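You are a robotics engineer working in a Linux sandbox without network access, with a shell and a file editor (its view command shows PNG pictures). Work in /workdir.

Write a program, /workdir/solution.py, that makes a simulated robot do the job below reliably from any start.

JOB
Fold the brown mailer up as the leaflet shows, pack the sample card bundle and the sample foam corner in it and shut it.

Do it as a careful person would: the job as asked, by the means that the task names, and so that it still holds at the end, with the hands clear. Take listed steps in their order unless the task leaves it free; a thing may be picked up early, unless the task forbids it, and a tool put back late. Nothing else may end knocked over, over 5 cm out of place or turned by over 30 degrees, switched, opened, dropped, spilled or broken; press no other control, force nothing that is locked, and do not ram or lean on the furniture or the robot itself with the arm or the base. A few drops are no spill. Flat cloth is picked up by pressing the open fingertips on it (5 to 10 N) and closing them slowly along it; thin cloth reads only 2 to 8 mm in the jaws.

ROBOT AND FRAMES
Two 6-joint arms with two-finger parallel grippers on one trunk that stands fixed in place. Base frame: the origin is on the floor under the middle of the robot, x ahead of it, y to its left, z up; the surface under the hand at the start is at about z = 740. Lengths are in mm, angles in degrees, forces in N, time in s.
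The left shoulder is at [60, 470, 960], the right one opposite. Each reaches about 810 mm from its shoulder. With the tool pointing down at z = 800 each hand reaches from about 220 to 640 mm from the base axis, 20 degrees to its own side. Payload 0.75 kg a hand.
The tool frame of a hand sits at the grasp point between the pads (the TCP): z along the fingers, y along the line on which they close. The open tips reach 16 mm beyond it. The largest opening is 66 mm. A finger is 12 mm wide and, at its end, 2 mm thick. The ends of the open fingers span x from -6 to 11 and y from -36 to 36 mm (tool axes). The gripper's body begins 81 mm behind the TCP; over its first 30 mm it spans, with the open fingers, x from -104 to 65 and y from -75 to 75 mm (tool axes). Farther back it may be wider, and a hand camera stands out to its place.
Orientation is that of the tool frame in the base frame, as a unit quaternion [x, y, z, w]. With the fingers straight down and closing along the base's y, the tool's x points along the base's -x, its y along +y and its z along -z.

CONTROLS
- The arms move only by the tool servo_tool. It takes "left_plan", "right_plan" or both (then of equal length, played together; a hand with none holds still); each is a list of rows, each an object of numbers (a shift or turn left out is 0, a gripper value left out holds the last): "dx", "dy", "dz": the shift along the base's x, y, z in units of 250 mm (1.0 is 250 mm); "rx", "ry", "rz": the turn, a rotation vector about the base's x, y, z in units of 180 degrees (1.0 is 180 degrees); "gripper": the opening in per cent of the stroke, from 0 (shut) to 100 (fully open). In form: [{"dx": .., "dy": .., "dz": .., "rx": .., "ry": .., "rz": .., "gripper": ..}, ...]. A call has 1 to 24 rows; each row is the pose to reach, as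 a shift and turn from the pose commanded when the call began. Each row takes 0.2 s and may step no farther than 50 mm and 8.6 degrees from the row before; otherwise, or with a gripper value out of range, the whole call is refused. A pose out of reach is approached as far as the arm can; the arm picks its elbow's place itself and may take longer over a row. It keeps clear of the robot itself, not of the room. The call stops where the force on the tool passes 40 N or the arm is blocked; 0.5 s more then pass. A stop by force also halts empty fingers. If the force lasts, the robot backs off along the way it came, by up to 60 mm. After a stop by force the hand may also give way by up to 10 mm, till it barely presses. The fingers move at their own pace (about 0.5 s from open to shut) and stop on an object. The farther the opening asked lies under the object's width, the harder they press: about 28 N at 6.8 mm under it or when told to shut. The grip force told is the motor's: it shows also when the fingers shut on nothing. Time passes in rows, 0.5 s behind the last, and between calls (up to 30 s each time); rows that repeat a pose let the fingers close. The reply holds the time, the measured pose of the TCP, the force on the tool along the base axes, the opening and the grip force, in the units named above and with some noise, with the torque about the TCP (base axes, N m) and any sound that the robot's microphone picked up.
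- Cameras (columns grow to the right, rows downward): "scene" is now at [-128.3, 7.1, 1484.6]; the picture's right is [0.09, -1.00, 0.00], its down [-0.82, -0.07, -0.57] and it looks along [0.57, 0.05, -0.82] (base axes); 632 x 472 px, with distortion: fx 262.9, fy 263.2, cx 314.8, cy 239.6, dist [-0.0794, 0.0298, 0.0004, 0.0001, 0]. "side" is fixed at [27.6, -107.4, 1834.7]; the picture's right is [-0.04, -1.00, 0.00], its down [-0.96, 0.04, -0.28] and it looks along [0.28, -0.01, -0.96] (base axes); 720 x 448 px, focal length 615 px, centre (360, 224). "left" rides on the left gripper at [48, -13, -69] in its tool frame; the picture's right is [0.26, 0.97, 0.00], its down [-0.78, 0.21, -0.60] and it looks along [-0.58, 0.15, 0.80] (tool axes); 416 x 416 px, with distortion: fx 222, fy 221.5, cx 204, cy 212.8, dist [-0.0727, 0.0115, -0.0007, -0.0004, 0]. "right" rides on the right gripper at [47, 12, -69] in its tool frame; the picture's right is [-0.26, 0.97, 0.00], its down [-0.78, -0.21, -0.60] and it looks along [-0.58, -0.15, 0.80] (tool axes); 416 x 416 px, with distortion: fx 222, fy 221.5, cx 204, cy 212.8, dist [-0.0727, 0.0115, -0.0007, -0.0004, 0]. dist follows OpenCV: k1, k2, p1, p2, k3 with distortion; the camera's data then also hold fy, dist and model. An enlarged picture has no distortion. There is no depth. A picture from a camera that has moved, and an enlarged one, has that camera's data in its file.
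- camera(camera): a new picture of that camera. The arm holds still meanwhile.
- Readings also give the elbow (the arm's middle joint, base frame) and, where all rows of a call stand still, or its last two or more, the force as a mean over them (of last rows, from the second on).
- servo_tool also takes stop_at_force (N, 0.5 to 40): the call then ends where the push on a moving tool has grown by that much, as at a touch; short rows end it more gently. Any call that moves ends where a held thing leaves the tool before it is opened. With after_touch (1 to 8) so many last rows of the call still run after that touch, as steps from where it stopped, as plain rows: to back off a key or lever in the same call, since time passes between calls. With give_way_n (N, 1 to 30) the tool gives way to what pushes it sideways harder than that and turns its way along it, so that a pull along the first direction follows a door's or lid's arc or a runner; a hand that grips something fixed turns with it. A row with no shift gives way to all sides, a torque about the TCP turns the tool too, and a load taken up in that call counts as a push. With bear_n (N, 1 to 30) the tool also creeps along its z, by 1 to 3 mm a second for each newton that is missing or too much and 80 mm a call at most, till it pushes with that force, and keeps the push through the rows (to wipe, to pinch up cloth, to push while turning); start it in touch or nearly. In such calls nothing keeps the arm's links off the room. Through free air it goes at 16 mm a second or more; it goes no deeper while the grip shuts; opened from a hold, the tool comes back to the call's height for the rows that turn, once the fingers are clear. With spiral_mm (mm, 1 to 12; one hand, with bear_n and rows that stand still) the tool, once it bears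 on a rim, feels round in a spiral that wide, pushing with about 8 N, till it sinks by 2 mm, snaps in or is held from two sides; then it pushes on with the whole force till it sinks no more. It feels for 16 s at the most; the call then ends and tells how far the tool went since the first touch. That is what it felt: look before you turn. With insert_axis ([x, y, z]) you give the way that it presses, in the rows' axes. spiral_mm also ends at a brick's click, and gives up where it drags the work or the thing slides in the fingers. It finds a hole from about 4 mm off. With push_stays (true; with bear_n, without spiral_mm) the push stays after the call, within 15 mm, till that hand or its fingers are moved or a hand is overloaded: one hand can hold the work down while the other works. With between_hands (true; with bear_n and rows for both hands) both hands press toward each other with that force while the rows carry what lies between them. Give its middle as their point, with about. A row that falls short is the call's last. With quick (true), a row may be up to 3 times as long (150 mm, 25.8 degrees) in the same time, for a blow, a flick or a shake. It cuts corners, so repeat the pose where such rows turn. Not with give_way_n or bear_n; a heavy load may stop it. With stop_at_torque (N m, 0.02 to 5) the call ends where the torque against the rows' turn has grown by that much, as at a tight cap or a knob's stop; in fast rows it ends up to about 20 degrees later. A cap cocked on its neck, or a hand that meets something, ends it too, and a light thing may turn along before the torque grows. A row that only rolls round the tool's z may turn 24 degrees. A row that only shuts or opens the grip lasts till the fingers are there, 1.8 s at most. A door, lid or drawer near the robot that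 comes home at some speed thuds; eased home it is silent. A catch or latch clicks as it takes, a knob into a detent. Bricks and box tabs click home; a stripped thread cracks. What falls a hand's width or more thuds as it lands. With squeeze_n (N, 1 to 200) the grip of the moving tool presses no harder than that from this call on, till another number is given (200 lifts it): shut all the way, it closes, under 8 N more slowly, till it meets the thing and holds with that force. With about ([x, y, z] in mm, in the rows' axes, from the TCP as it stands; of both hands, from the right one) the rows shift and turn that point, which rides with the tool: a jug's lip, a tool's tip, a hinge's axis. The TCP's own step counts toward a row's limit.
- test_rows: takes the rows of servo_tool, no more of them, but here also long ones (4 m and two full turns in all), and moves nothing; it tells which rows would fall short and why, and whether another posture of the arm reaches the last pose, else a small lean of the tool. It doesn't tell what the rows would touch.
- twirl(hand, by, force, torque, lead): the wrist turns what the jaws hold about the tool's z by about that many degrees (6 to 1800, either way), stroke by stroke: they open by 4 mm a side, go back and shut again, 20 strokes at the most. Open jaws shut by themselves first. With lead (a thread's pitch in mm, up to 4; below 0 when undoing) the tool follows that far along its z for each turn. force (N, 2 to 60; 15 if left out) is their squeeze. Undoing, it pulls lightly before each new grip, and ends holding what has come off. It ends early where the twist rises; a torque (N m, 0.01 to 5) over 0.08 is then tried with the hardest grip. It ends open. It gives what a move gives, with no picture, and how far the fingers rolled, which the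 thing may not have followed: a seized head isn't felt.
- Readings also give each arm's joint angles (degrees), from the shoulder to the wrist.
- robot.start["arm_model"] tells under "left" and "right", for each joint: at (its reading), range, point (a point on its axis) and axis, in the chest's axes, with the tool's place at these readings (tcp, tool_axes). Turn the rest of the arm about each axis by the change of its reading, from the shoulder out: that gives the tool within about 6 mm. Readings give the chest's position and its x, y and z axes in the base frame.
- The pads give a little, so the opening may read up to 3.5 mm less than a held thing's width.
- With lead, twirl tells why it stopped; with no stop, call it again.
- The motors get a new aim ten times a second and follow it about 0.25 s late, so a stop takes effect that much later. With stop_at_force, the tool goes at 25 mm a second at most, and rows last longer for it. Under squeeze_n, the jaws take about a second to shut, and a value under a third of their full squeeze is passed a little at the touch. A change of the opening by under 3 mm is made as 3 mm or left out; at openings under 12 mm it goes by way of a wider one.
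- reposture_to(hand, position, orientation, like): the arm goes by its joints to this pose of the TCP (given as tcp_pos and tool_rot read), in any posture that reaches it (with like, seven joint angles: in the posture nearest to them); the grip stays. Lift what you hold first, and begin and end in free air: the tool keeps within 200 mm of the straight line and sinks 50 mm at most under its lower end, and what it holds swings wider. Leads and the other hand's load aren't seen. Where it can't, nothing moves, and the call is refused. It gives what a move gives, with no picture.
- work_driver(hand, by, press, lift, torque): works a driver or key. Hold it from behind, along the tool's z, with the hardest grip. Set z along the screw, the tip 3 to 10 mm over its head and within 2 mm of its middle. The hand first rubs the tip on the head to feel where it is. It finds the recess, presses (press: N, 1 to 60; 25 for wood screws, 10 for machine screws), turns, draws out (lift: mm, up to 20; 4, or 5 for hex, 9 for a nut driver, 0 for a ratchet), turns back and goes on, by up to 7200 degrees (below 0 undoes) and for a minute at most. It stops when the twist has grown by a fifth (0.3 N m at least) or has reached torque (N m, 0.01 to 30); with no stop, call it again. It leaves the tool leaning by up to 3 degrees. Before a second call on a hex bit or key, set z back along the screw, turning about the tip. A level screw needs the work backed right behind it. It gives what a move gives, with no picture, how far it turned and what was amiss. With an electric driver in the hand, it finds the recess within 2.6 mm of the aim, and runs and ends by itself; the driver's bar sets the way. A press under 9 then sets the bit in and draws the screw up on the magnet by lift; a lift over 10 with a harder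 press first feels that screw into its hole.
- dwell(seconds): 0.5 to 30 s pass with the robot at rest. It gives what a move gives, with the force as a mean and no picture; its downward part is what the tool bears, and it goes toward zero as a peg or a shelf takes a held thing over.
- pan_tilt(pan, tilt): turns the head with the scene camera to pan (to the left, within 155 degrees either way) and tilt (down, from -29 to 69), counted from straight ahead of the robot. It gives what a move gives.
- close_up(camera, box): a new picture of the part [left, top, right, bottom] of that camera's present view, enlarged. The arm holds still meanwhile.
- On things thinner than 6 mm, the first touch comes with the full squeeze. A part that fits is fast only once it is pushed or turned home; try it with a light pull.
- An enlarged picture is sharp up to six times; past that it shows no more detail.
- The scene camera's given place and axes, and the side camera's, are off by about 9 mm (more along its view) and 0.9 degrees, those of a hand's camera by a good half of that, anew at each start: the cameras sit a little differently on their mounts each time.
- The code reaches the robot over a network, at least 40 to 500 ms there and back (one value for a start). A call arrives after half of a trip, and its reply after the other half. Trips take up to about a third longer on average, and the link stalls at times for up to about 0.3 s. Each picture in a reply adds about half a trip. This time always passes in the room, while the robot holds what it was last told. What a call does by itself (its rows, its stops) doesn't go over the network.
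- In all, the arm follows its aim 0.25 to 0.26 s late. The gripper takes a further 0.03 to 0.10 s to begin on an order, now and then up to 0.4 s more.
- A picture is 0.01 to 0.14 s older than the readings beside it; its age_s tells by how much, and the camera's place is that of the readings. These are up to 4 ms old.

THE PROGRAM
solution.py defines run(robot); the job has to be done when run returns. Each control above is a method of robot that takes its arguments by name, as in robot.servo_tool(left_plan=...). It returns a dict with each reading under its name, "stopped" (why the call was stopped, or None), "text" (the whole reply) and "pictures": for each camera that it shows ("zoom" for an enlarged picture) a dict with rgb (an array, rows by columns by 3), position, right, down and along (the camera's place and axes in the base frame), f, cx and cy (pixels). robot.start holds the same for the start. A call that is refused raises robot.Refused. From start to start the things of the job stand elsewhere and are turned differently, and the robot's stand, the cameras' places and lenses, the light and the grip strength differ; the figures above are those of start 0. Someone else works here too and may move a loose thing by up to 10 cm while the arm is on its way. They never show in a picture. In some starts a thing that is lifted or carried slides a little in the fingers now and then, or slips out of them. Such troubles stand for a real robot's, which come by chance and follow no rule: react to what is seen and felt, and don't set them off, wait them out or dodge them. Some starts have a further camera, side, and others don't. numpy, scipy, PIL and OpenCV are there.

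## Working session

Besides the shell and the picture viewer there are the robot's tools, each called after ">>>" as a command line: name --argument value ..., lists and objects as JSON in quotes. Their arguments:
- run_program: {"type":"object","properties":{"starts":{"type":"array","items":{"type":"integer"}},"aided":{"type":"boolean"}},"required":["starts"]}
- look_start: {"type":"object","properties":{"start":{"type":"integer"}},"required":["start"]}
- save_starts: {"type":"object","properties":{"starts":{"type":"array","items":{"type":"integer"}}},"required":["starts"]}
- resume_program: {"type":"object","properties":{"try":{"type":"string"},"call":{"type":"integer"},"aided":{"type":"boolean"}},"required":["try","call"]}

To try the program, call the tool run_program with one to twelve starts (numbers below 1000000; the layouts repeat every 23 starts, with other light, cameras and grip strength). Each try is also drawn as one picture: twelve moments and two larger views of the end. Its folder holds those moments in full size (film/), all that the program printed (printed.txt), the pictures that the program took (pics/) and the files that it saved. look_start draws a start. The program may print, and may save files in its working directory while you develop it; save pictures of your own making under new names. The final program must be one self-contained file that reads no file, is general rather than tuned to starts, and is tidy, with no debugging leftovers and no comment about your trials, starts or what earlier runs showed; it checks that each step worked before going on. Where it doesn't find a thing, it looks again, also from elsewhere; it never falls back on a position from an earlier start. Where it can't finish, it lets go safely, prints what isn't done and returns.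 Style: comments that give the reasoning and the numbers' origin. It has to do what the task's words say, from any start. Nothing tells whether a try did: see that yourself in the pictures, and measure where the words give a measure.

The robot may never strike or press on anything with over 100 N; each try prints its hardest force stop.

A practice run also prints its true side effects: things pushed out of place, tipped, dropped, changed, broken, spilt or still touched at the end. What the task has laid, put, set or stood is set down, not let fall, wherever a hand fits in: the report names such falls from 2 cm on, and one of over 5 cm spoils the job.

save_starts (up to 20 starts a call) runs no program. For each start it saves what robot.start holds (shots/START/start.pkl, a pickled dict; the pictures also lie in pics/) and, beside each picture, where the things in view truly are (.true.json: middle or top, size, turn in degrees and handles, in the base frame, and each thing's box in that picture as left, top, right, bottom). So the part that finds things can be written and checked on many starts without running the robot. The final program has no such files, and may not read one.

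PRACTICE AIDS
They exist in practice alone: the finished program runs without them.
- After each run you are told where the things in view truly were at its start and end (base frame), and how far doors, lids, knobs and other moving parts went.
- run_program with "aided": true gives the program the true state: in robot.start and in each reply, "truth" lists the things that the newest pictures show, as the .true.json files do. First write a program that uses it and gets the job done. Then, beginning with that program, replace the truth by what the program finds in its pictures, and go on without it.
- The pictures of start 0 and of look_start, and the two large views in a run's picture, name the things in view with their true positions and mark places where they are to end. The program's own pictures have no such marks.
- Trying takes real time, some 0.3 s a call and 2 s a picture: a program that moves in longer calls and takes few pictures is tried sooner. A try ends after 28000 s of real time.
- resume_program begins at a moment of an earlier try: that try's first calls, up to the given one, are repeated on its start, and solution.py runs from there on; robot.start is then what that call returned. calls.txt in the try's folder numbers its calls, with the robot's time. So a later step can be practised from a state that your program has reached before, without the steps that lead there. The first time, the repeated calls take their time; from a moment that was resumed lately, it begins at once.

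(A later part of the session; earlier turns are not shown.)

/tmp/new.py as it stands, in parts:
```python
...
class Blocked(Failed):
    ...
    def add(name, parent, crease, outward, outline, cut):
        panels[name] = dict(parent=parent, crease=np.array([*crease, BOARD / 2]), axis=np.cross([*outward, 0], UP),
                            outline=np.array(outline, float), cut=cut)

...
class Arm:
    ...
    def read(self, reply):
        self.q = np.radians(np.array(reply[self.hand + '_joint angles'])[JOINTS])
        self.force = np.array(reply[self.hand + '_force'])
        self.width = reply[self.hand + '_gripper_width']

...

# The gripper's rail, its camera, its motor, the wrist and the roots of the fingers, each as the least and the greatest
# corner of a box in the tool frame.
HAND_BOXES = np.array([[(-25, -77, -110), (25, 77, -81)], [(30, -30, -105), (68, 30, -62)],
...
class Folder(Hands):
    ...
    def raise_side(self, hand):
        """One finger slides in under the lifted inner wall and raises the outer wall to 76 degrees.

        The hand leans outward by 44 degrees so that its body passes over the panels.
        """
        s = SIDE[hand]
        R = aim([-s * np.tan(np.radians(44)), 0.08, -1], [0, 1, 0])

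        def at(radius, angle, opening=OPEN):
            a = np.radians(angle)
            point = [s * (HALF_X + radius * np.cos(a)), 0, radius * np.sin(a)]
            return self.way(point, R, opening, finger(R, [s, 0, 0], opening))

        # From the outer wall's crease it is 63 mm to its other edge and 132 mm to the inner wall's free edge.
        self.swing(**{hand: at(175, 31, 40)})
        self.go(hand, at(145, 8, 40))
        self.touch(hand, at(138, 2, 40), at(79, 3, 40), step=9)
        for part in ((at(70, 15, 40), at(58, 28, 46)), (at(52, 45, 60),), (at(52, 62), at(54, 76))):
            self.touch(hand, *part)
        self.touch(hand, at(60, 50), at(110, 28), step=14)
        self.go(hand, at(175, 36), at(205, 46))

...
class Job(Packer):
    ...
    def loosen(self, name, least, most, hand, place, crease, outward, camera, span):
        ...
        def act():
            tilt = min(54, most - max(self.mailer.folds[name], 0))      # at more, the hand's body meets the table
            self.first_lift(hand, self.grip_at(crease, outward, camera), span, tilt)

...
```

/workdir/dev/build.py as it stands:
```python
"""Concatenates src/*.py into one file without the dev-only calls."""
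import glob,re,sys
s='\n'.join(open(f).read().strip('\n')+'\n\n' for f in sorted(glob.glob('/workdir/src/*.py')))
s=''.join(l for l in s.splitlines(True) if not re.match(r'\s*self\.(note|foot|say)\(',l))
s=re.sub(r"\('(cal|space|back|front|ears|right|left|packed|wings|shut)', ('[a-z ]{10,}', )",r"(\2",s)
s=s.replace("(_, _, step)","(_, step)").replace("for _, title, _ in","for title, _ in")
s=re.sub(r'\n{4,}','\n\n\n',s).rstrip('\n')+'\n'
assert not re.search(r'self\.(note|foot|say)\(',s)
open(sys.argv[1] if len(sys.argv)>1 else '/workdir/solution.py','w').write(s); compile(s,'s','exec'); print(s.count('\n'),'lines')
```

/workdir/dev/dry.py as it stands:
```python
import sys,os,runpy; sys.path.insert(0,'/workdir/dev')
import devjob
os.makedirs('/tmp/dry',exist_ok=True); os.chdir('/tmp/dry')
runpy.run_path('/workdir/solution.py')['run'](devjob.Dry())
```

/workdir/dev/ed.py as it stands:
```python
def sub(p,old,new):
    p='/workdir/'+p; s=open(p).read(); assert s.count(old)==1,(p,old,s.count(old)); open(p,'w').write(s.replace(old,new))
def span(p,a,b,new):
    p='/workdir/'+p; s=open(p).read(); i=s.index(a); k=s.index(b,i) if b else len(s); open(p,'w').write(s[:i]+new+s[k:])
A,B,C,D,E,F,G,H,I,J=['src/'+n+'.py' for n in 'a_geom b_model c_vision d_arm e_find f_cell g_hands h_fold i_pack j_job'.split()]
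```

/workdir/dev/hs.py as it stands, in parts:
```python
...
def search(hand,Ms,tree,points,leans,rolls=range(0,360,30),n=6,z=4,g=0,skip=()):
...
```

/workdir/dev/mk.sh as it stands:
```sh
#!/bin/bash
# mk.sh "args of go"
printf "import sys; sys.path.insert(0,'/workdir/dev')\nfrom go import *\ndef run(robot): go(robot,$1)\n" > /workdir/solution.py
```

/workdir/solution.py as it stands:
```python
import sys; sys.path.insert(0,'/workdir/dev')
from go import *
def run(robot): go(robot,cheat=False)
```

```bash
cd /workdir; tail -c 8900 /tmp/diff.txt | cut -c1-220
cat > /tmp/e1.py <<'E'
from ed import *
sub(E,"The gripper's rail, its camera, its motor, the wrist and the roots of the fingers, each as the least and the greatest\n# corner","The gripper's rail, its two cameras, the wrist and the roots of the fingers, each as the least and the greatest\n# corner")
sub(H,"The hand leans outward by 44 degrees so that its body passes over the panels.","The hand leans outward, so that the finger goes in like a wedge.")
sub(J,"# at more, the hand's body meets the table","# keeps the hand's body 20 mm up")
E
cd dev; PYTHONPATH=. python3 /tmp/e1.py; cd ..
cat > dev/lint.py <<'E'
import ast,sys,builtins,symtable,re
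src=open(sys.argv[1]).read(); t=ast.parse(src); top=symtable.symtable(src,'s','exec')
G={s.get_name() for s in top.get_symbols() if s.is_assigned() or s.is_imported() or s.is_namespace()}
def used_below(tb,n): return any((n in [s.get_name() for s in c.get_symbols() if s.is_free()]) for c in tb.get_children())
def walk(tb):
    for s in tb.get_symbols():
        n=s.get_name()
        if s.is_global() and s.is_referenced() and n not in G and not hasattr(builtins,n): print('UNDEFINED',tb.get_name(),n)
        if tb.get_type()=='function' and s.is_local() and not s.is_referenced() and not used_below(tb,n) and n not in('_','self','.0'): print('unused',tb.get_name(),n)
    for c in tb.get_children(): walk(c)
walk(top)
names=[n.id for n in ast.walk(t) if isinstance(n,ast.Name) and isinstance(n.ctx,ast.Load)]; attrs=[n.attr for n in ast.walk(t) if isinstance(n,ast.Attribute) and isinstance(n.ctx,ast.Load)]
for g in G:
    if g not in names and g!='run': print('unused global',g)
defs=set()
for c in [n for n in t.body if isinstance(n,ast.ClassDef)]:
    for m in c.body:
        if isinstance(m,ast.FunctionDef):
            defs.add(m.name)
            if m.name not in attrs and m.name!='__init__': print('unused method',c.name,m.name)
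stores={n.attr for n in ast.walk(t) if isinstance(n,ast.Attribute) and isinstance(n.ctx,ast.Store)}
for a in stores-set(attrs): print('unread attribute',a)
for n in ast.walk(t):
    if isinstance(n,ast.Attribute) and isinstance(n.value,ast.Name) and n.value.id=='self' and n.attr not in defs|stores and n.attr!='__dict__': print('NO ATTR',n.attr,n.lineno)
for i,l in enumerate(src.split('\n'),1):
    if len(l)>120 or l!=l.rstrip(): print('format',i,len(l))
    if re.search(r'truth|open\(|pickle|\brun \d|\btrial|\bstart \d|\bstarts\b|debug',l): print('word',i,l.strip())
E
python3 dev/build.py /tmp/new.py; python3 dev/lint.py /tmp/new.py; tail -42 /tmp/new.py
```

```text
, width + 22)
- self.settle(hand, self.grip_way(thing, grip, lean, 22, opening), 1.2)
+ self.settle(hand, self.grip_way(thing, grip, lean, 22, min(OPEN, width + 22)), 1.2)
## set_down
- if self.where(hand)[2] > 19:
+ if self.where(hand)[2] > THICK + 2:
## park
- def park(self, thing, spots):
+ def park(self, thing, keep_off):
- for lean in (LEAN, 0.6, -0.3):
- for grip in grips:
- for spot in spots:
- goal = Thing(thing.name, *spot, grip.turn - 90 - 60 * SIDE[hand])
- margin, ways = self.haul(thing, goal, grip, lean, 14)
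- options.append((min(margin, 10) - 2 * (lean != LEAN), ways, goal, grip, lean))
- margin, ways, goal, grip, lean = max(options, key=lambda option: option[0])
+ for lean, grip, spot in itertools.product((LEAN, 0.6, -0.3), grips, self.free_spots(thing, keep_off)):
+ goal = Thing(thing.name, *spot, grip.turn - 90 - 60 * SIDE[hand])
+ options.append((min(self.haul(thing, goal, grip, lean)[0], 10) - 2 * (lean != LEAN), goal, grip, lean))
+ margin, goal, grip, lean = max(options, key=lambda option: option[0])
## bring
- return self.pick(thing, grip, lean) and self.carry(thing.name, self.haul(thing, goal, grip, lean, 14)[1]) and self.set_down(goal, grip, lean, OPEN)
+ return self.pick(thing, grip, lean) and self.carry(thing.name, self.haul(thing, goal, grip, lean)[1]) and self.set_down(goal, grip, lean, OPEN)
## inspect
- def inspect(self, hand, name):
- R = aim([0, LEAN, -1], [0, 1, 0])
+ def inspect(self, name):
+ hand = PACKING[name][0]
+ s, R = (SIDE[hand], aim([0, LEAN, -1], [0, 1, 0]))
- self.swing(**{hand: self.way([SIDE[hand] * 230, -50, 115], R, OPEN)})
- self.go(hand, self.way([SIDE[hand] * 20, -50, 115], R))
- self.go(hand, self.way([SIDE[hand] * 20, -12, 105], R, OPEN))
- return find_thing(self.hand_view(hand), name, self.mailer.world([0, 0, 0]), (66, 66), top=THICK + BOARD, ground=CARD, looks=hues)
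+ self.swing(**{hand: self.way([s * 230, -50, 115], R, OPEN)})
+ self.go(hand, self.way([s * 20, -50, 115], R))
+ self.go(hand, self.way([s * 20, -12, 105], R, OPEN))
+ thing = find_thing(self.hand_view(hand), name, self.mailer.world([0, 0, 0]), (66, 66), top=THICK + BOARD, ground=CARD, looks=hues)
+ return thing
## make_room
- X, Y, _ = self.mailer.local(bundle.middle)
- self.go('left', at(X + 42, 100), at(X + 42, 30))
- self.touch('left', at(X + 42, 9), at(-12, 9))
- self.touch('left', at(-4, 12))
- self.go('left', at(-4, 110))
+ for _ in range(3):
+ X, Y, _ = self.mailer.local(bundle.middle)
+ self.go('left', at(X + 42, 100), at(X + 42, 30))
+ self.touch('left', at(X + 42, 9), at(-12, 9))
+ self.touch('left', at(-4, 12))
+ self.go('left', at(-4, 110))
+ bundle = self.inspect(bundle.name)
+ if not self.is_inside(bundle) or self.mailer.local(bundle.middle)[0] < -30:
+ return
## free_spots
- cost = np.linalg.norm(spots - thing.middle, axis=1) + np.linalg.norm(spots - [380, s * 400, 0], axis=1) - 10 * room
+ handy = np.array([380, s * 400, 0])
+ cost = np.linalg.norm(spots - thing.middle, axis=1) + np.linalg.norm(spots - handy, axis=1) - 10 * room
## put_aside
- self.park(thing, self.free_spots(thing, keep_off))
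+ self.park(thing, keep_off)
## pack
- def pack(self, name):
- hand = PACKING[name][0]
+ def pack(self, name, station):
- self.place(self.for_box, 25)
+ self.place(station, 25)
- if thing and (not self.is_inside(thing)):
- if not self.load(thing):
- continue
- thing = self.inspect(hand, name)
+ if thing and (not self.is_inside(thing)) and (not self.load(thing, station)):
+ continue
+ thing = self.inspect(name)
- self.lift_off(hand)
+ self.lift_off(PACKING[name][0])
## swept
- @staticmethod
- corners = np.vstack([panel['outline'] for panel in PANELS.values()])
- corners = np.c_[corners, np.zeros(len(corners))]
+ corners = np.vstack([panel['outline'] for panel in PANELS.values()]) @ np.eye(2, 3)
## route
- return max(routes, key=lambda route: min(self.room.off_leaflet(self.swept([start] + route)), 10) - 2 * len(route))
+ return max(routes, key=lambda route: min(self.room.off_leaflet(swept([start] + route)), 10) - 2 * len(route))
## loosen
- self.first_lift(hand, self.grip_at(crease, outward, camera), span, min(54, most - max(self.mailer.folds[name], 0)))
+ tilt = min(54, most - max(self.mailer.folds[name], 0))
+ self.first_lift(hand, self.grip_at(crease, outward, camera), span, tilt)
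## make_space
- route = self.route(self.for_back)
- lying = self.swept([self.mailer] + route)
- later = self.swept([self.for_back, self.for_front, self.for_box])
+ lying = swept([self.mailer] + self.route(self.for_back))
+ later = swept([self.for_back, self.for_front, self.for_box])
## raise_back_wall
- self.hold('right', (75, -41), aim([-0.75, 0, -1], [0, -1, 0]), 20)
+ self.hold('right', (75, -41), aim([-0.75, 0, -1], [0, -1, 0]))
## raise_front_wall
- self.crease('front', 72, {'front': 84, 'left front ear': -30, 'right front ear': -30}, self.for_front, act)
+ expected = {'front': 84, 'left front ear': -30, 'right front ear': -30}
+ self.crease('front', 72, expected, self.for_front, act)
## fold_ears
- beside_left = ((-75, 30), aim([0.75, 0, -1], [-0.87, -0.5, 0]))
- for hand, wall, place, fold, holder in (('left', 'front', self.for_front, self.fold_front_ear, ((66, 5), aim([-0.7, 0, -1], [1, 0, 0]))), ('right', 'front', self.for_front, self.fold_front_ear, beside_left), ('right', 
- ear = f'{hand} {wall} ear'
- self.crease(ear, 68, {ear: 86}, place, lambda: (self.hold(OTHER[hand], *holder, 20), fold(hand)))
+ from_left = aim([0.75, 0, -1], [-0.87, -0.5, 0])
+ self.fold_ear('left', 'front', (66, 5), aim([-0.7, 0, -1], [1, 0, 0]))
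+ self.fold_ear('right', 'front', (-75, 30), from_left)
+ self.fold_ear('right', 'back', (-75, 30), from_left)
+ self.fold_ear('left', 'back', (20, 0), aim([-0.2, 0, -1], [-1, 0, 0]))
## build_right
   only in old
## build_left
   only in old
## build_side
   only in old
## build_right_side
   only in old
## pack_both
- self.make_room(self.pack('card bundle'))
+ self.make_room(self.pack('card bundle', self.for_box))
- self.pack('foam corner')
+ self.pack('foam corner', self.for_box)
## crease_lid
- act, expected = (lambda: wing('right'), {'right wing': 95})
+ act, expected = (functools.partial(wing, 'right'), {'right wing': 95})
- act, expected = (lambda: wing('left'), {'left wing': 102})
+ act, expected = (functools.partial(wing, 'left'), {'left wing': 102})
## is_flush
- top = view.project(self.mailer.world(np.stack(np.broadcast_arrays(np.arange(-70, 71, 2), np.arange(-51, 47, 2)[:, None], 66), -1)))
- rows = np.percentile(sample(view.bright, top), 80, axis=1)
+ top = [[(X, Y, 66) for X in range(-70, 71, 2)] for Y in range(-51, 47, 2)]
+ rows = np.percentile(sample(view.bright, view.project(self.mailer.world(top))), 80, axis=1)
## shut
+ 
+ def tuck():
+ self.hold_edge('left', -10, 18)
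+ self.shut_lid('right')
- self.attempt(lambda: (self.hold_edge('left', -10, 18), self.shut_lid('right')), self.for_box)
+ self.attempt(tuck, self.for_box)
- tucked = folds['lid'] > 66 and min(folds['flap'], folds['left wing'], folds['right wing']) > 70
+ tucked = folds['lid'] > 66 and min((folds[name] for name in carried('lid')[1:])) > 70
## steps
- return [('cal', 'finding the mailer', self.prepare), ('space', 'making room', self.make_space), ('back', 'raising the back wall', self.raise_back_wall), ('front', 'raising the front wall', self.raise_front_wall), ('ear
+ return [('cal', 'finding the mailer', self.prepare), ('space', 'making room', self.make_space), ('back', 'raising the back wall', self.raise_back_wall), ('front', 'raising the front wall', self.raise_front_wall), ('ear
## back_off
- for hand in HANDS:
- self.reposture(hand, REST[hand], DOWN)
+ self.clear()
## run
- except (Failed, robot.Refused) as reason:
+ except Exception as reason:
## import functools
   only in new
## near
   only in new
## rolled
   only in new
## DECK_X, DECK_Z 
   only in new
## fit_scene_camera
   only in new
## glances
   only in new
## Job.__init__
   only in new
## fold_ear
   only in new
## lock_side
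   only in new
## lock_right_side
   only in new
## lock_left_side
   only in new
2329 lines
unused arc x
unused arc y
unused arc r
unused rows last
unused reset moving
unused hull_of least
unused match_thing shade
unused match_thing corners
unused misses width
unused look before
unused swing floor
unused handles leaning
unused drag parts
unused drag push
unused free_spots keep_off
unused swept corners
unused is_flush Y
                self.attempt(lambda: self.hold('right', (10, -30, 66), aim([-0.2, 0, -1], [1, 0, 0]), 14))
            else:
                self.crease_lid()
                self.attempt(tuck, self.for_box)
            view = self.survey_lid({'flap': 90})
            folds = self.mailer.folds
            tucked = folds['lid'] > 66 and min(folds[name] for name in carried('lid')[1:]) > 70
            if tucked and folds['lid'] > 84 and self.is_flush(view):
                return
        raise Failed('the lid is not shut')

    def steps(self):
        return [('finding the mailer', self.prepare),
                ('making room', self.make_space),
                ('raising the back wall', self.raise_back_wall),
                ('raising the front wall', self.raise_front_wall),
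                ('folding the ears in', self.fold_ears),
                ('locking the right wall', self.lock_right_side),
                ('locking the left wall', self.lock_left_side),
                ('packing the card bundle and the foam corner', self.pack_both),
                ('folding the wings and the flap in', self.fold_wings),
                ('shutting the lid', self.shut)]

    def back_off(self):
        """Lets go by undoing the last moves, which also puts back what a hand carries, and takes the hands away."""
        self.patience = np.inf
        with contextlib.suppress(Failed, self.robot.Refused):
            self.retreat()
            self.clear()


def run(robot):
    job = Job(robot)
    steps = job.steps()
    for number, (_, step) in enumerate(steps):
        try:
            step()
        except Exception as reason:                  # whatever went wrong, the hands must not stay on the work
            job.back_off()
            print(f'Stopped: {reason}. Not done:', ', '.join(title for title, _ in steps[number:]) + '.')
            return
    print('The mailer is folded, packed and shut.')
```

```bash
cd /workdir; dev/mk.sh "cheat=False"; (time ST=3 python3 dev/dry.py) 2>&1 | tail -30
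```

```text
   ! clear:36 rest:77 l q5=0;
== right
   ! roll_side:379 touch:42 arms=14(rail/rail);
   ! roll_side:381 touch:42 arms=8(rail/rail);
   ! shift:68 go:38 arms=16(rail/rail);
   ! act:149 seat_side:406 r q5=0;
   ! seat_side:407 go:38 arms=8(rail/rail);
   ! seat_side:411 touch:42 arms=9(rail/rail);
   ! shift:68 go:38 arms=8(rail/rail);
   ! seat_side:425 go:38 arms=15(d405/f+);
   ! clear:36 rest:77 r q5=1;
== left
    load card bundle 17.23
    load foam corner -2.0
== packed
survey {'left wing': 0, 'right wing': 0}
survey {'right wing': 95}
survey {'left wing': 102, 'flap': 64}
== wings
survey {'flap': 30, 'lid': 45}
survey {'lid': 4, 'flap': 30}
survey {'left wing': 102, 'flap': 64}
survey {'flap': 92, 'lid': 78}
survey {'flap': 90, 'lid': 90}
== shut
DONE

real	0m32.411s
user	0m32.455s
sys	0m0.084s
```

```bash
cd /workdir; rm -rf /tmp/src_116; cp -r src /tmp/src_116; python3 dev/build.py; cp solution.py /tmp/solution_116.py
```

```text
2329 lines
```

>>> run_program --starts '[231,232,235,236,237,239,241,244,247,249,250,233]'

```text
start 231: the program ran to its end; ended at 1323 s after 755 calls; force stops 2, the hardest at 43 N; side effects: none; picture: runs/116_start231/film.png
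truly, at the start (base frame, mm): brown mailer middle [302.0, 64.0, 741.0], turned -97.0 degrees; sample card bundle middle [355.0, 382.0, 748.0], turned 32.0 degrees; brown mailer inside top [306.0, 63.0, 743.0], turned -97.0 degrees; sample foam corner middle [315.0, -273.0, 748.0], turned 108.0 degrees; brown mailer left inner wall middle [324.0, 256.0, 741.0], turned to 0.0 degrees (shut 90.0, open 0.0); brown mailer left wall top middle [320.0, 222.0, 741.0], turned to 0.0 degrees (shut 90.0, open 0.0); brown mailer right wall top middle [284.0, -95.0, 741.0], turned to 0.0 degrees (shut 90.0, open 0.0); brown mailer right outer wall middle [288.0, -61.0, 741.0], turned to -0.0 degrees (shut 90.0, open 0.0); brown mailer right inner wall middle [280.0, -129.0, 741.0], turned to 0.0 degrees (shut 90.0, open 0.0); brown mailer left outer wall middle [316.0, 188.0, 741.0], turned to -0.0 degrees (shut 90.0, open 0.0); brown mailer left back ear middle [401.0, 168.0, 741.0], turned to 0.0 degrees (shut 90.0, open 0.0); brown mailer right front ear middle [203.0, -41.0, 741.0], turned to -0.0 degrees (shut 90.0, open 0.0); brown mailer right back ear middle [375.0, -61.0, 741.0], turned to 0.0 degrees (shut 90.0, open 0.0); brown mailer left lid wing middle [488.0, 148.0, 741.0], turned to 0.0 degrees (shut 90.0, open 0.0); brown mailer left front ear middle [229.0, 188.0, 741.0], turned to -0.0 degrees (shut 90.0, open 0.0); brown mailer front wall middle [215.0, 73.0, 741.0], turned to 0.0 degrees (shut 90.0, open 0.0)
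truly, at the end (base frame, mm): brown mailer middle [348.0, 0.0, 741.0], turned -93.0 degrees; sample card bundle middle [353.0, 39.0, 751.0], turned -94.0 degrees; brown mailer inside top [352.0, 0.0, 743.0], turned -93.0 degrees; sample foam corner middle [340.0, -35.0, 751.0], turned -93.0 degrees; brown mailer right wall top middle [343.0, -90.0, 804.0], turned to 94.0 degrees (shut 90.0, open 0.0); brown mailer left wall top middle [352.0, 90.0, 804.0], turned to 93.9 degrees (shut 90.0, open 0.0); brown mailer right outer wall middle [343.0, -94.0, 773.0], turned to 89.6 degrees (shut 90.0, open 0.0); brown mailer left front ear middle [320.0, 91.0, 772.0], turned to 89.5 degrees (shut 90.0, open 0.0); brown mailer right front ear middle [312.0, -89.0, 772.0], turned to 89.5 degrees (shut 90.0, open 0.0); brown mailer left outer wall middle [352.0, 93.0, 773.0], turned to 89.6 degrees (shut 90.0, open 0.0); brown mailer right inner wall middle [344.0, -87.0, 773.0], turned to 85.4 degrees (shut 90.0, open 0.0); brown mailer right back ear middle [374.0, -92.0, 771.0], turned to 89.5 degrees (shut 90.0, open 0.0); brown mailer right lid wing middle [345.0, -81.0, 779.0], turned to 93.3 degrees (shut 90.0, open 0.0); brown mailer left inner wall middle [351.0, 86.0, 773.0], turned to 85.4 degrees (shut 90.0, open 0.0); brown mailer left back ear middle [382.0, 88.0, 771.0], turned to 89.5 degrees (shut 90.0, open 0.0); brown mailer left lid wing middle [352.0, 76.0, 780.0], turned to 103.2 degrees (shut 90.0, open 0.0)
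truly, parts that move: brown mailer left inner wall turns from 90 (shut) to 0 (open) degrees: 0 at the start, 0 to 135.2 on the way, 85.4 at the end; brown mailer left wall top turns from 90 (shut) to 0 (open) degrees: 0 at the start, -0.3 to 95 on the way, 93.9 at the end; brown mailer right wall top turns from 90 (shut) to 0 (open) degrees: 0 at the start, -4.4 to 95 on the way, 94 at the end; brown mailer right outer wall turns from 90 (shut) to 0 (open) degrees: -0 at the start, -1.6 to 90.5 on the way, 89.6 at the end; brown mailer right inner wall turns from 90 (shut) to 0 (open) degrees: 0 at the start, -0.1 to 129.8 on the way, 85.4 at the end; brown mailer left outer wall turns from 90 (shut) to 0 (open) degrees: -0 at the start, -0 to 90.5 on the way, 89.6 at the end; brown mailer left back ear turns from 90 (shut) to 0 (open) degrees: 0 at the start, -2.4 to 156.5 on the way, 89.5 at the end; brown mailer right front ear turns from 90 (shut) to 0 (open) degrees: -0 at the start, -49 to 172 on the way, 89.5 at the end
The mailer is folded, packed and shut.

start 232: the program ran to its end; ended at 1437 s after 694 calls; force stops 1, the hardest at 40 N; side effects: none; picture: runs/116_start232/film.png
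truly, at the start (base frame, mm): brown mailer middle [254.0, -23.0, 741.0], turned -72.0 degrees; sample card bundle middle [280.0, 314.0, 748.0], turned 172.0 degrees; brown mailer inside top [257.0, -21.0, 743.0], turned -72.0 degrees; sample foam corner middle [371.0, -319.0, 748.0], turned 179.0 degrees; brown mailer left lid wing middle [386.0, 133.0, 741.0], turned to 0.0 degrees (shut 90.0, open 0.0); brown mailer lid middle [419.0, 33.0, 741.0], turned to -0.0 degrees (shut 90.0, open 0.0); brown mailer left back ear middle [299.0, 114.0, 741.0], turned to 0.0 degrees (shut 90.0, open 0.0); brown mailer tuck flap middle [497.0, 59.0, 741.0], turned to -0.0 degrees (shut 90.0, open 0.0); brown mailer right inner wall middle [315.0, -207.0, 741.0], turned to 0.0 degrees (shut 90.0, open 0.0); brown mailer back wall middle [337.0, 5.0, 741.0], turned to -0.0 degrees (shut 90.0, open 0.0); brown mailer right wall top middle [304.0, -174.0, 741.0], turned to 0.0 degrees (shut 90.0, open 0.0); brown mailer right back ear middle [372.0, -104.0, 741.0], turned to 0.0 degrees (shut 90.0, open 0.0); brown mailer right outer wall middle [293.0, -141.0, 741.0], turned to -0.0 degrees (shut 90.0, open 0.0); brown mailer right lid wing middle [453.0, -67.0, 741.0], turned to 0.0 degrees (shut 90.0, open 0.0); brown mailer left outer wall middle [214.0, 96.0, 741.0], turned to -0.0 degrees (shut 90.0, open 0.0); mailer leaflet middle [581.0, -322.0, 873.0], turned -94.0 degrees
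truly, at the end (base frame, mm): brown mailer middle [349.0, 6.0, 741.0], turned -93.0 degrees; sample card bundle middle [353.0, 43.0, 751.0], turned 84.0 degrees; brown mailer inside top [353.0, 6.0, 743.0], turned -93.0 degrees; sample foam corner middle [353.0, -29.0, 751.0], turned 177.0 degrees; mailer leaflet middle [581.0, -322.0, 873.0], turned -94.0 degrees; brown mailer left wall top middle [354.0, 96.0, 804.0], turned to 93.6 degrees (shut 90.0, open 0.0); brown mailer right wall top middle [345.0, -84.0, 804.0], turned to 94.1 degrees (shut 90.0, open 0.0); brown mailer left outer wall middle [354.0, 100.0, 773.0], turned to 89.6 degrees (shut 90.0, open 0.0); brown mailer left inner wall middle [354.0, 93.0, 773.0], turned to 85.7 degrees (shut 90.0, open 0.0); brown mailer right outer wall middle [344.0, -87.0, 773.0], turned to 89.6 degrees (shut 90.0, open 0.0); brown mailer left back ear middle [385.0, 95.0, 771.0], turned to 89.5 degrees (shut 90.0, open 0.0); brown mailer left lid wing middle [354.0, 83.0, 780.0], turned to 103.2 degrees (shut 90.0, open 0.0); brown mailer right front ear middle [313.0, -82.0, 772.0], turned to 89.5 degrees (shut 90.0, open 0.0); brown mailer right inner wall middle [345.0, -80.0, 773.0], turned to 85.2 degrees (shut 90.0, open 0.0); brown mailer right back ear middle [375.0, -85.0, 771.0], turned to 89.5 degrees (shut 90.0, open 0.0); brown mailer right lid wing middle [346.0, -74.0, 779.0], turned to 94.6 degrees (shut 90.0, open 0.0)
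truly, parts that move: brown mailer left lid wing turns from 90 (shut) to 0 (open) degrees: 0 at the start, -14 to 172 on the way, 103.2 at the end; brown mailer lid turns from 90 (shut) to 0 (open) degrees: -0 at the start, -18.8 to 91.5 on the way, 91.5 at the end; brown mailer left back ear turns from 90 (shut) to 0 (open) degrees: 0 at the start, -1.9 to 156 on the way, 89.5 at the end; brown mailer tuck flap turns from 90 (shut) to 0 (open) degrees: -0 at the start, -0 to 117.6 on the way, 88.1 at the end; brown mailer right inner wall turns from 90 (shut) to 0 (open) degrees: 0 at the start, 0 to 129.6 on the way, 85.2 at the end; brown mailer back wall turns from 90 (shut) to 0 (open) degrees: -0 at the start, -0 to 128.4 on the way, 88.9 at the end; brown mailer right wall top turns from 90 (shut) to 0 (open) degrees: 0 at the start, -0.4 to 95.1 on the way, 94.1 at the end; brown mailer right back ear turns from 90 (shut) to 0 (open) degrees: 0 at the start, -2.5 to 157.6 on the way, 89.5 at the end
The mailer is folded, packed and shut.

start 235: the program ran to its end; ended at 1557 s after 813 calls; force stops 3, the hardest at 44 N; side effects: none; picture: runs/116_start235/film.png
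truly, at the start (base frame, mm): brown mailer middle [347.0, -48.0, 741.0], turned -77.0 degrees; sample card bundle middle [448.0, 329.0, 748.0], turned -13.0 degrees; brown mailer inside top [351.0, -47.0, 743.0], turned -77.0 degrees; sample foam corner middle [416.0, -348.0, 748.0], turned -65.0 degrees; brown mailer right outer wall middle [375.0, -170.0, 741.0], turned to -0.0 degrees (shut 90.0, open 0.0); brown mailer right wall top middle [382.0, -204.0, 741.0], turned to 0.0 degrees (shut 90.0, open 0.0); brown mailer right inner wall middle [390.0, -237.0, 741.0], turned to 0.0 degrees (shut 90.0, open 0.0); brown mailer right front ear middle [288.0, -179.0, 741.0], turned to -0.0 degrees (shut 90.0, open 0.0); brown mailer right back ear middle [457.0, -141.0, 741.0], turned to 0.0 degrees (shut 90.0, open 0.0); brown mailer left wall top middle [313.0, 108.0, 741.0], turned to 0.0 degrees (shut 90.0, open 0.0); brown mailer left inner wall middle [305.0, 142.0, 741.0], turned to 0.0 degrees (shut 90.0, open 0.0); brown mailer left outer wall middle [320.0, 74.0, 741.0], turned to -0.0 degrees (shut 90.0, open 0.0); brown mailer left back ear middle [407.0, 83.0, 741.0], turned to 0.0 degrees (shut 90.0, open 0.0); brown mailer front wall middle [262.0, -67.0, 741.0], turned to 0.0 degrees (shut 90.0, open 0.0); brown mailer back wall middle [433.0, -29.0, 741.0], turned to -0.0 degrees (shut 90.0, open 0.0); brown mailer left front ear middle [238.0, 45.0, 741.0], turned to -0.0 degrees (shut 90.0, open 0.0)
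truly, at the end (base frame, mm): brown mailer middle [348.0, 10.0, 741.0], turned -90.0 degrees; sample card bundle middle [352.0, 48.0, 751.0], turned -92.0 degrees; brown mailer inside top [352.0, 10.0, 743.0], turned -90.0 degrees; sample foam corner middle [355.0, -25.0, 751.0], turned 180.0 degrees; brown mailer left wall top middle [348.0, 100.0, 804.0], turned to 93.8 degrees (shut 90.0, open 0.0); brown mailer left outer wall middle [348.0, 104.0, 773.0], turned to 89.6 degrees (shut 90.0, open 0.0); brown mailer left front ear middle [316.0, 100.0, 772.0], turned to 89.5 degrees (shut 90.0, open 0.0); brown mailer right wall top middle [348.0, -80.0, 804.0], turned to 94.2 degrees (shut 90.0, open 0.0); brown mailer left inner wall middle [348.0, 97.0, 773.0], turned to 85.6 degrees (shut 90.0, open 0.0); brown mailer left back ear middle [379.0, 100.0, 771.0], turned to 89.5 degrees (shut 90.0, open 0.0); brown mailer left lid wing middle [349.0, 87.0, 780.0], turned to 103.2 degrees (shut 90.0, open 0.0); brown mailer right outer wall middle [348.0, -83.0, 773.0], turned to 89.6 degrees (shut 90.0, open 0.0); brown mailer right front ear middle [316.0, -80.0, 772.0], turned to 89.5 degrees (shut 90.0, open 0.0); brown mailer right inner wall middle [348.0, -76.0, 773.0], turned to 85.2 degrees (shut 90.0, open 0.0); brown mailer right lid wing middle [349.0, -70.0, 779.0], turned to 94.6 degrees (shut 90.0, open 0.0); brown mailer right back ear middle [379.0, -80.0, 771.0], turned to 89.5 degrees (shut 90.0, open 0.0)
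truly, parts that move: brown mailer right outer wall turns from 90 (shut) to 0 (open) degrees: -0 at the start, -0.4 to 90.5 on the way, 89.6 at the end; brown mailer right wall top turns from 90 (shut) to 0 (open) degrees: 0 at the start, -0.8 to 95 on the way, 94.2 at the end; brown mailer right inner wall turns from 90 (shut) to 0 (open) degrees: 0 at the start, -0.3 to 131.2 on the way, 85.2 at the end; brown mailer right front ear turns from 90 (shut) to 0 (open) degrees: -0 at the start, -42.5 to 167.5 on the way, 89.5 at the end; brown mailer right back ear turns from 90 (shut) to 0 (open) degrees: 0 at the start, -4.9 to 155.7 on the way, 89.5 at the end; brown mailer left wall top turns from 90 (shut) to 0 (open) degrees: 0 at the start, -0.7 to 95 on the way, 93.8 at the end; brown mailer left inner wall turns from 90 (shut) to 0 (open) degrees: 0 at the start, 0 to 137.3 on the way, 85.6 at the end; brown mailer left outer wall turns from 90 (shut) to 0 (open) degrees: -0 at the start, -0 to 90.5 on the way, 89.6 at the end
The mailer is folded, packed and shut.

start 236: the program ran to its end; ended at 1748 s after 784 calls; force stops 0; side effects: none; picture: runs/116_start236/film.png
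truly, at the start (base frame, mm): brown mailer middle [331.0, 21.0, 741.0], turned -57.0 degrees; sample card bundle middle [296.0, 357.0, 748.0], turned -144.0 degrees; brown mailer inside top [334.0, 24.0, 743.0], turned -57.0 degrees; sample foam corner middle [429.0, -278.0, 748.0], turned -140.0 degrees; brown mailer right front ear middle [321.0, -122.0, 741.0], turned to -0.0 degrees (shut 90.0, open 0.0); brown mailer right outer wall middle [399.0, -83.0, 741.0], turned to -0.0 degrees (shut 90.0, open 0.0); brown mailer right wall top middle [418.0, -113.0, 741.0], turned to 0.0 degrees (shut 90.0, open 0.0); brown mailer right inner wall middle [437.0, -141.0, 741.0], turned to 0.0 degrees (shut 90.0, open 0.0); brown mailer front wall middle [257.0, -27.0, 741.0], turned to 0.0 degrees (shut 90.0, open 0.0); brown mailer left back ear middle [340.0, 165.0, 741.0], turned to 0.0 degrees (shut 90.0, open 0.0); brown mailer left outer wall middle [262.0, 126.0, 741.0], turned to -0.0 degrees (shut 90.0, open 0.0); brown mailer left wall top middle [243.0, 155.0, 741.0], turned to 0.0 degrees (shut 90.0, open 0.0); brown mailer left inner wall middle [225.0, 184.0, 741.0], turned to 0.0 degrees (shut 90.0, open 0.0); brown mailer right back ear middle [466.0, -28.0, 741.0], turned to 0.0 degrees (shut 90.0, open 0.0); brown mailer left lid wing middle [420.0, 205.0, 741.0], turned to 0.0 degrees (shut 90.0, open 0.0); brown mailer back wall middle [405.0, 70.0, 741.0], turned to -0.0 degrees (shut 90.0, open 0.0)
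truly, at the end (base frame, mm): brown mailer middle [350.0, 9.0, 741.0], turned -93.0 degrees; sample card bundle middle [354.0, 49.0, 751.0], turned 83.0 degrees; brown mailer inside top [354.0, 9.0, 743.0], turned -93.0 degrees; sample foam corner middle [341.0, -23.0, 751.0], turned -93.0 degrees; brown mailer left wall top middle [355.0, 99.0, 804.0], turned to 93.8 degrees (shut 90.0, open 0.0); brown mailer right wall top middle [345.0, -81.0, 804.0], turned to 94.0 degrees (shut 90.0, open 0.0); brown mailer left front ear middle [323.0, 101.0, 772.0], turned to 89.5 degrees (shut 90.0, open 0.0); brown mailer left outer wall middle [355.0, 103.0, 773.0], turned to 89.6 degrees (shut 90.0, open 0.0); brown mailer left inner wall middle [354.0, 95.0, 773.0], turned to 85.6 degrees (shut 90.0, open 0.0); brown mailer right outer wall middle [344.0, -84.0, 773.0], turned to 89.6 degrees (shut 90.0, open 0.0); brown mailer left back ear middle [385.0, 97.0, 771.0], turned to 89.5 degrees (shut 90.0, open 0.0); brown mailer left lid wing middle [355.0, 86.0, 780.0], turned to 103.3 degrees (shut 90.0, open 0.0); brown mailer right front ear middle [313.0, -79.0, 772.0], turned to 89.5 degrees (shut 90.0, open 0.0); brown mailer right inner wall middle [345.0, -77.0, 773.0], turned to 85.3 degrees (shut 90.0, open 0.0); brown mailer right back ear middle [375.0, -83.0, 771.0], turned to 89.5 degrees (shut 90.0, open 0.0); brown mailer right lid wing middle [346.0, -71.0, 779.0], turned to 95.1 degrees (shut 90.0, open 0.0)
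truly, parts that move: brown mailer right front ear turns from 90 (shut) to 0 (open) degrees: -0 at the start, -50.2 to 167.7 on the way, 89.5 at the end; brown mailer right outer wall turns from 90 (shut) to 0 (open) degrees: -0 at the start, -0 to 90.5 on the way, 89.6 at the end; brown mailer right wall top turns from 90 (shut) to 0 (open) degrees: 0 at the start, -19.1 to 95 on the way, 94 at the end; brown mailer right inner wall turns from 90 (shut) to 0 (open) degrees: 0 at the start, 0 to 132.6 on the way, 85.3 at the end; brown mailer front wall turns from 90 (shut) to 0 (open) degrees: 0 at the start, 0 to 154.2 on the way, 89.3 at the end; brown mailer left back ear turns from 90 (shut) to 0 (open) degrees: 0 at the start, -2.2 to 155.5 on the way, 89.5 at the end; brown mailer left outer wall turns from 90 (shut) to 0 (open) degrees: -0 at the start, -0.1 to 90.5 on the way, 89.6 at the end; brown mailer left wall top turns from 90 (shut) to 0 (open) degrees: 0 at the start, -0.8 to 95 on the way, 93.8 at the end
The mailer is folded, packed and shut.

start 237: the program ran to its end; ended at 1445 s after 704 calls; force stops 0; side effects: none; picture: runs/116_start237/film.png
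truly, at the start (base frame, mm): brown mailer middle [323.0, 23.0, 741.0], turned -92.0 degrees; sample card bundle middle [466.0, 232.0, 748.0], turned 36.0 degrees; brown mailer inside top [327.0, 23.0, 743.0], turned -92.0 degrees; sample foam corner middle [463.0, -242.0, 748.0], turned -61.0 degrees; brown mailer right back ear middle [405.0, -95.0, 741.0], turned to 0.0 degrees (shut 90.0, open 0.0); brown mailer right wall top middle [316.0, -137.0, 741.0], turned to 0.0 degrees (shut 90.0, open 0.0); brown mailer right inner wall middle [315.0, -171.0, 741.0], turned to 0.0 degrees (shut 90.0, open 0.0); brown mailer right outer wall middle [318.0, -102.0, 741.0], turned to -0.0 degrees (shut 90.0, open 0.0); brown mailer right lid wing middle [493.0, -89.0, 741.0], turned to 0.0 degrees (shut 90.0, open 0.0); brown mailer back wall middle [411.0, 20.0, 741.0], turned to -0.0 degrees (shut 90.0, open 0.0); brown mailer right front ear middle [232.0, -88.0, 741.0], turned to -0.0 degrees (shut 90.0, open 0.0); brown mailer lid middle [497.0, 16.0, 741.0], turned to -0.0 degrees (shut 90.0, open 0.0); brown mailer left outer wall middle [327.0, 148.0, 741.0], turned to -0.0 degrees (shut 90.0, open 0.0); brown mailer left wall top middle [329.0, 183.0, 741.0], turned to 0.0 degrees (shut 90.0, open 0.0); brown mailer front wall middle [235.0, 26.0, 741.0], turned to 0.0 degrees (shut 90.0, open 0.0); brown mailer left inner wall middle [330.0, 217.0, 741.0], turned to 0.0 degrees (shut 90.0, open 0.0)
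truly, at the end (base frame, mm): brown mailer middle [348.0, 7.0, 741.0], turned -91.0 degrees; sample card bundle middle [353.0, 46.0, 751.0], turned -93.0 degrees; brown mailer inside top [352.0, 7.0, 743.0], turned -91.0 degrees; sample foam corner middle [354.0, -28.0, 751.0], turned 179.0 degrees; brown mailer left wall top middle [349.0, 97.0, 804.0], turned to 93.9 degrees (shut 90.0, open 0.0); brown mailer right wall top middle [347.0, -83.0, 804.0], turned to 94.0 degrees (shut 90.0, open 0.0); brown mailer left outer wall middle [349.0, 100.0, 773.0], turned to 89.6 degrees (shut 90.0, open 0.0); brown mailer left front ear middle [317.0, 97.0, 772.0], turned to 89.5 degrees (shut 90.0, open 0.0); brown mailer right outer wall middle [347.0, -87.0, 773.0], turned to 89.6 degrees (shut 90.0, open 0.0); brown mailer left inner wall middle [348.0, 93.0, 773.0], turned to 85.4 degrees (shut 90.0, open 0.0); brown mailer right front ear middle [315.0, -83.0, 772.0], turned to 89.5 degrees (shut 90.0, open 0.0); brown mailer left back ear middle [379.0, 97.0, 771.0], turned to 89.5 degrees (shut 90.0, open 0.0); brown mailer left lid wing middle [349.0, 84.0, 780.0], turned to 103.3 degrees (shut 90.0, open 0.0); brown mailer right inner wall middle [347.0, -80.0, 773.0], turned to 85.3 degrees (shut 90.0, open 0.0); brown mailer right back ear middle [377.0, -84.0, 771.0], turned to 89.5 degrees (shut 90.0, open 0.0); brown mailer right lid wing middle [348.0, -73.0, 779.0], turned to 94.6 degrees (shut 90.0, open 0.0)
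truly, parts that move: brown mailer right back ear turns from 90 (shut) to 0 (open) degrees: 0 at the start, -2.5 to 156.3 on the way, 89.5 at the end; brown mailer right wall top turns from 90 (shut) to 0 (open) degrees: 0 at the start, -0.7 to 95.1 on the way, 94 at the end; brown mailer right inner wall turns from 90 (shut) to 0 (open) degrees: 0 at the start, -0.5 to 129.6 on the way, 85.3 at the end; brown mailer right outer wall turns from 90 (shut) to 0 (open) degrees: -0 at the start, -0 to 90.5 on the way, 89.6 at the end; brown mailer right lid wing turns from 90 (shut) to 0 (open) degrees: 0 at the start, -1.4 to 172 on the way, 94.6 at the end; brown mailer back wall turns from 90 (shut) to 0 (open) degrees: -0 at the start, -0.2 to 125.5 on the way, 89.1 at the end; brown mailer right front ear turns from 90 (shut) to 0 (open) degrees: -0 at the start, -56 to 167.8 on the way, 89.5 at the end; brown mailer lid turns from 90 (shut) to 0 (open) degrees: -0 at the start, -13.9 to 91.4 on the way, 91.3 at the end
The mailer is folded, packed and shut.

start 239: the program ran to its end; ended at 1323 s after 706 calls; force stops 1, the hardest at 40 N; side effects: none; picture: runs/116_start239/film.png
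truly, at the start (base frame, mm): brown mailer middle [311.0, -40.0, 741.0], turned -162.0 degrees; sample card bundle middle [613.0, 189.0, 748.0], turned 93.0 degrees; brown mailer inside top [312.0, -43.0, 743.0], turned -162.0 degrees; sample foam corner middle [239.0, -383.0, 748.0], turned 166.0 degrees; mailer leaflet middle [296.0, -602.0, 873.0], turned -135.0 degrees; brown mailer tuck flap middle [389.0, -285.0, 741.0], turned to -0.0 degrees (shut 90.0, open 0.0); brown mailer right lid wing middle [264.0, -238.0, 741.0], turned to 0.0 degrees (shut 90.0, open 0.0); brown mailer lid middle [364.0, -206.0, 741.0], turned to -0.0 degrees (shut 90.0, open 0.0); brown mailer left lid wing middle [464.0, -174.0, 741.0], turned to 0.0 degrees (shut 90.0, open 0.0); brown mailer back wall middle [338.0, -124.0, 741.0], turned to -0.0 degrees (shut 90.0, open 0.0); brown mailer right back ear middle [228.0, -157.0, 741.0], turned to 0.0 degrees (shut 90.0, open 0.0); brown mailer left back ear middle [447.0, -87.0, 741.0], turned to 0.0 degrees (shut 90.0, open 0.0)
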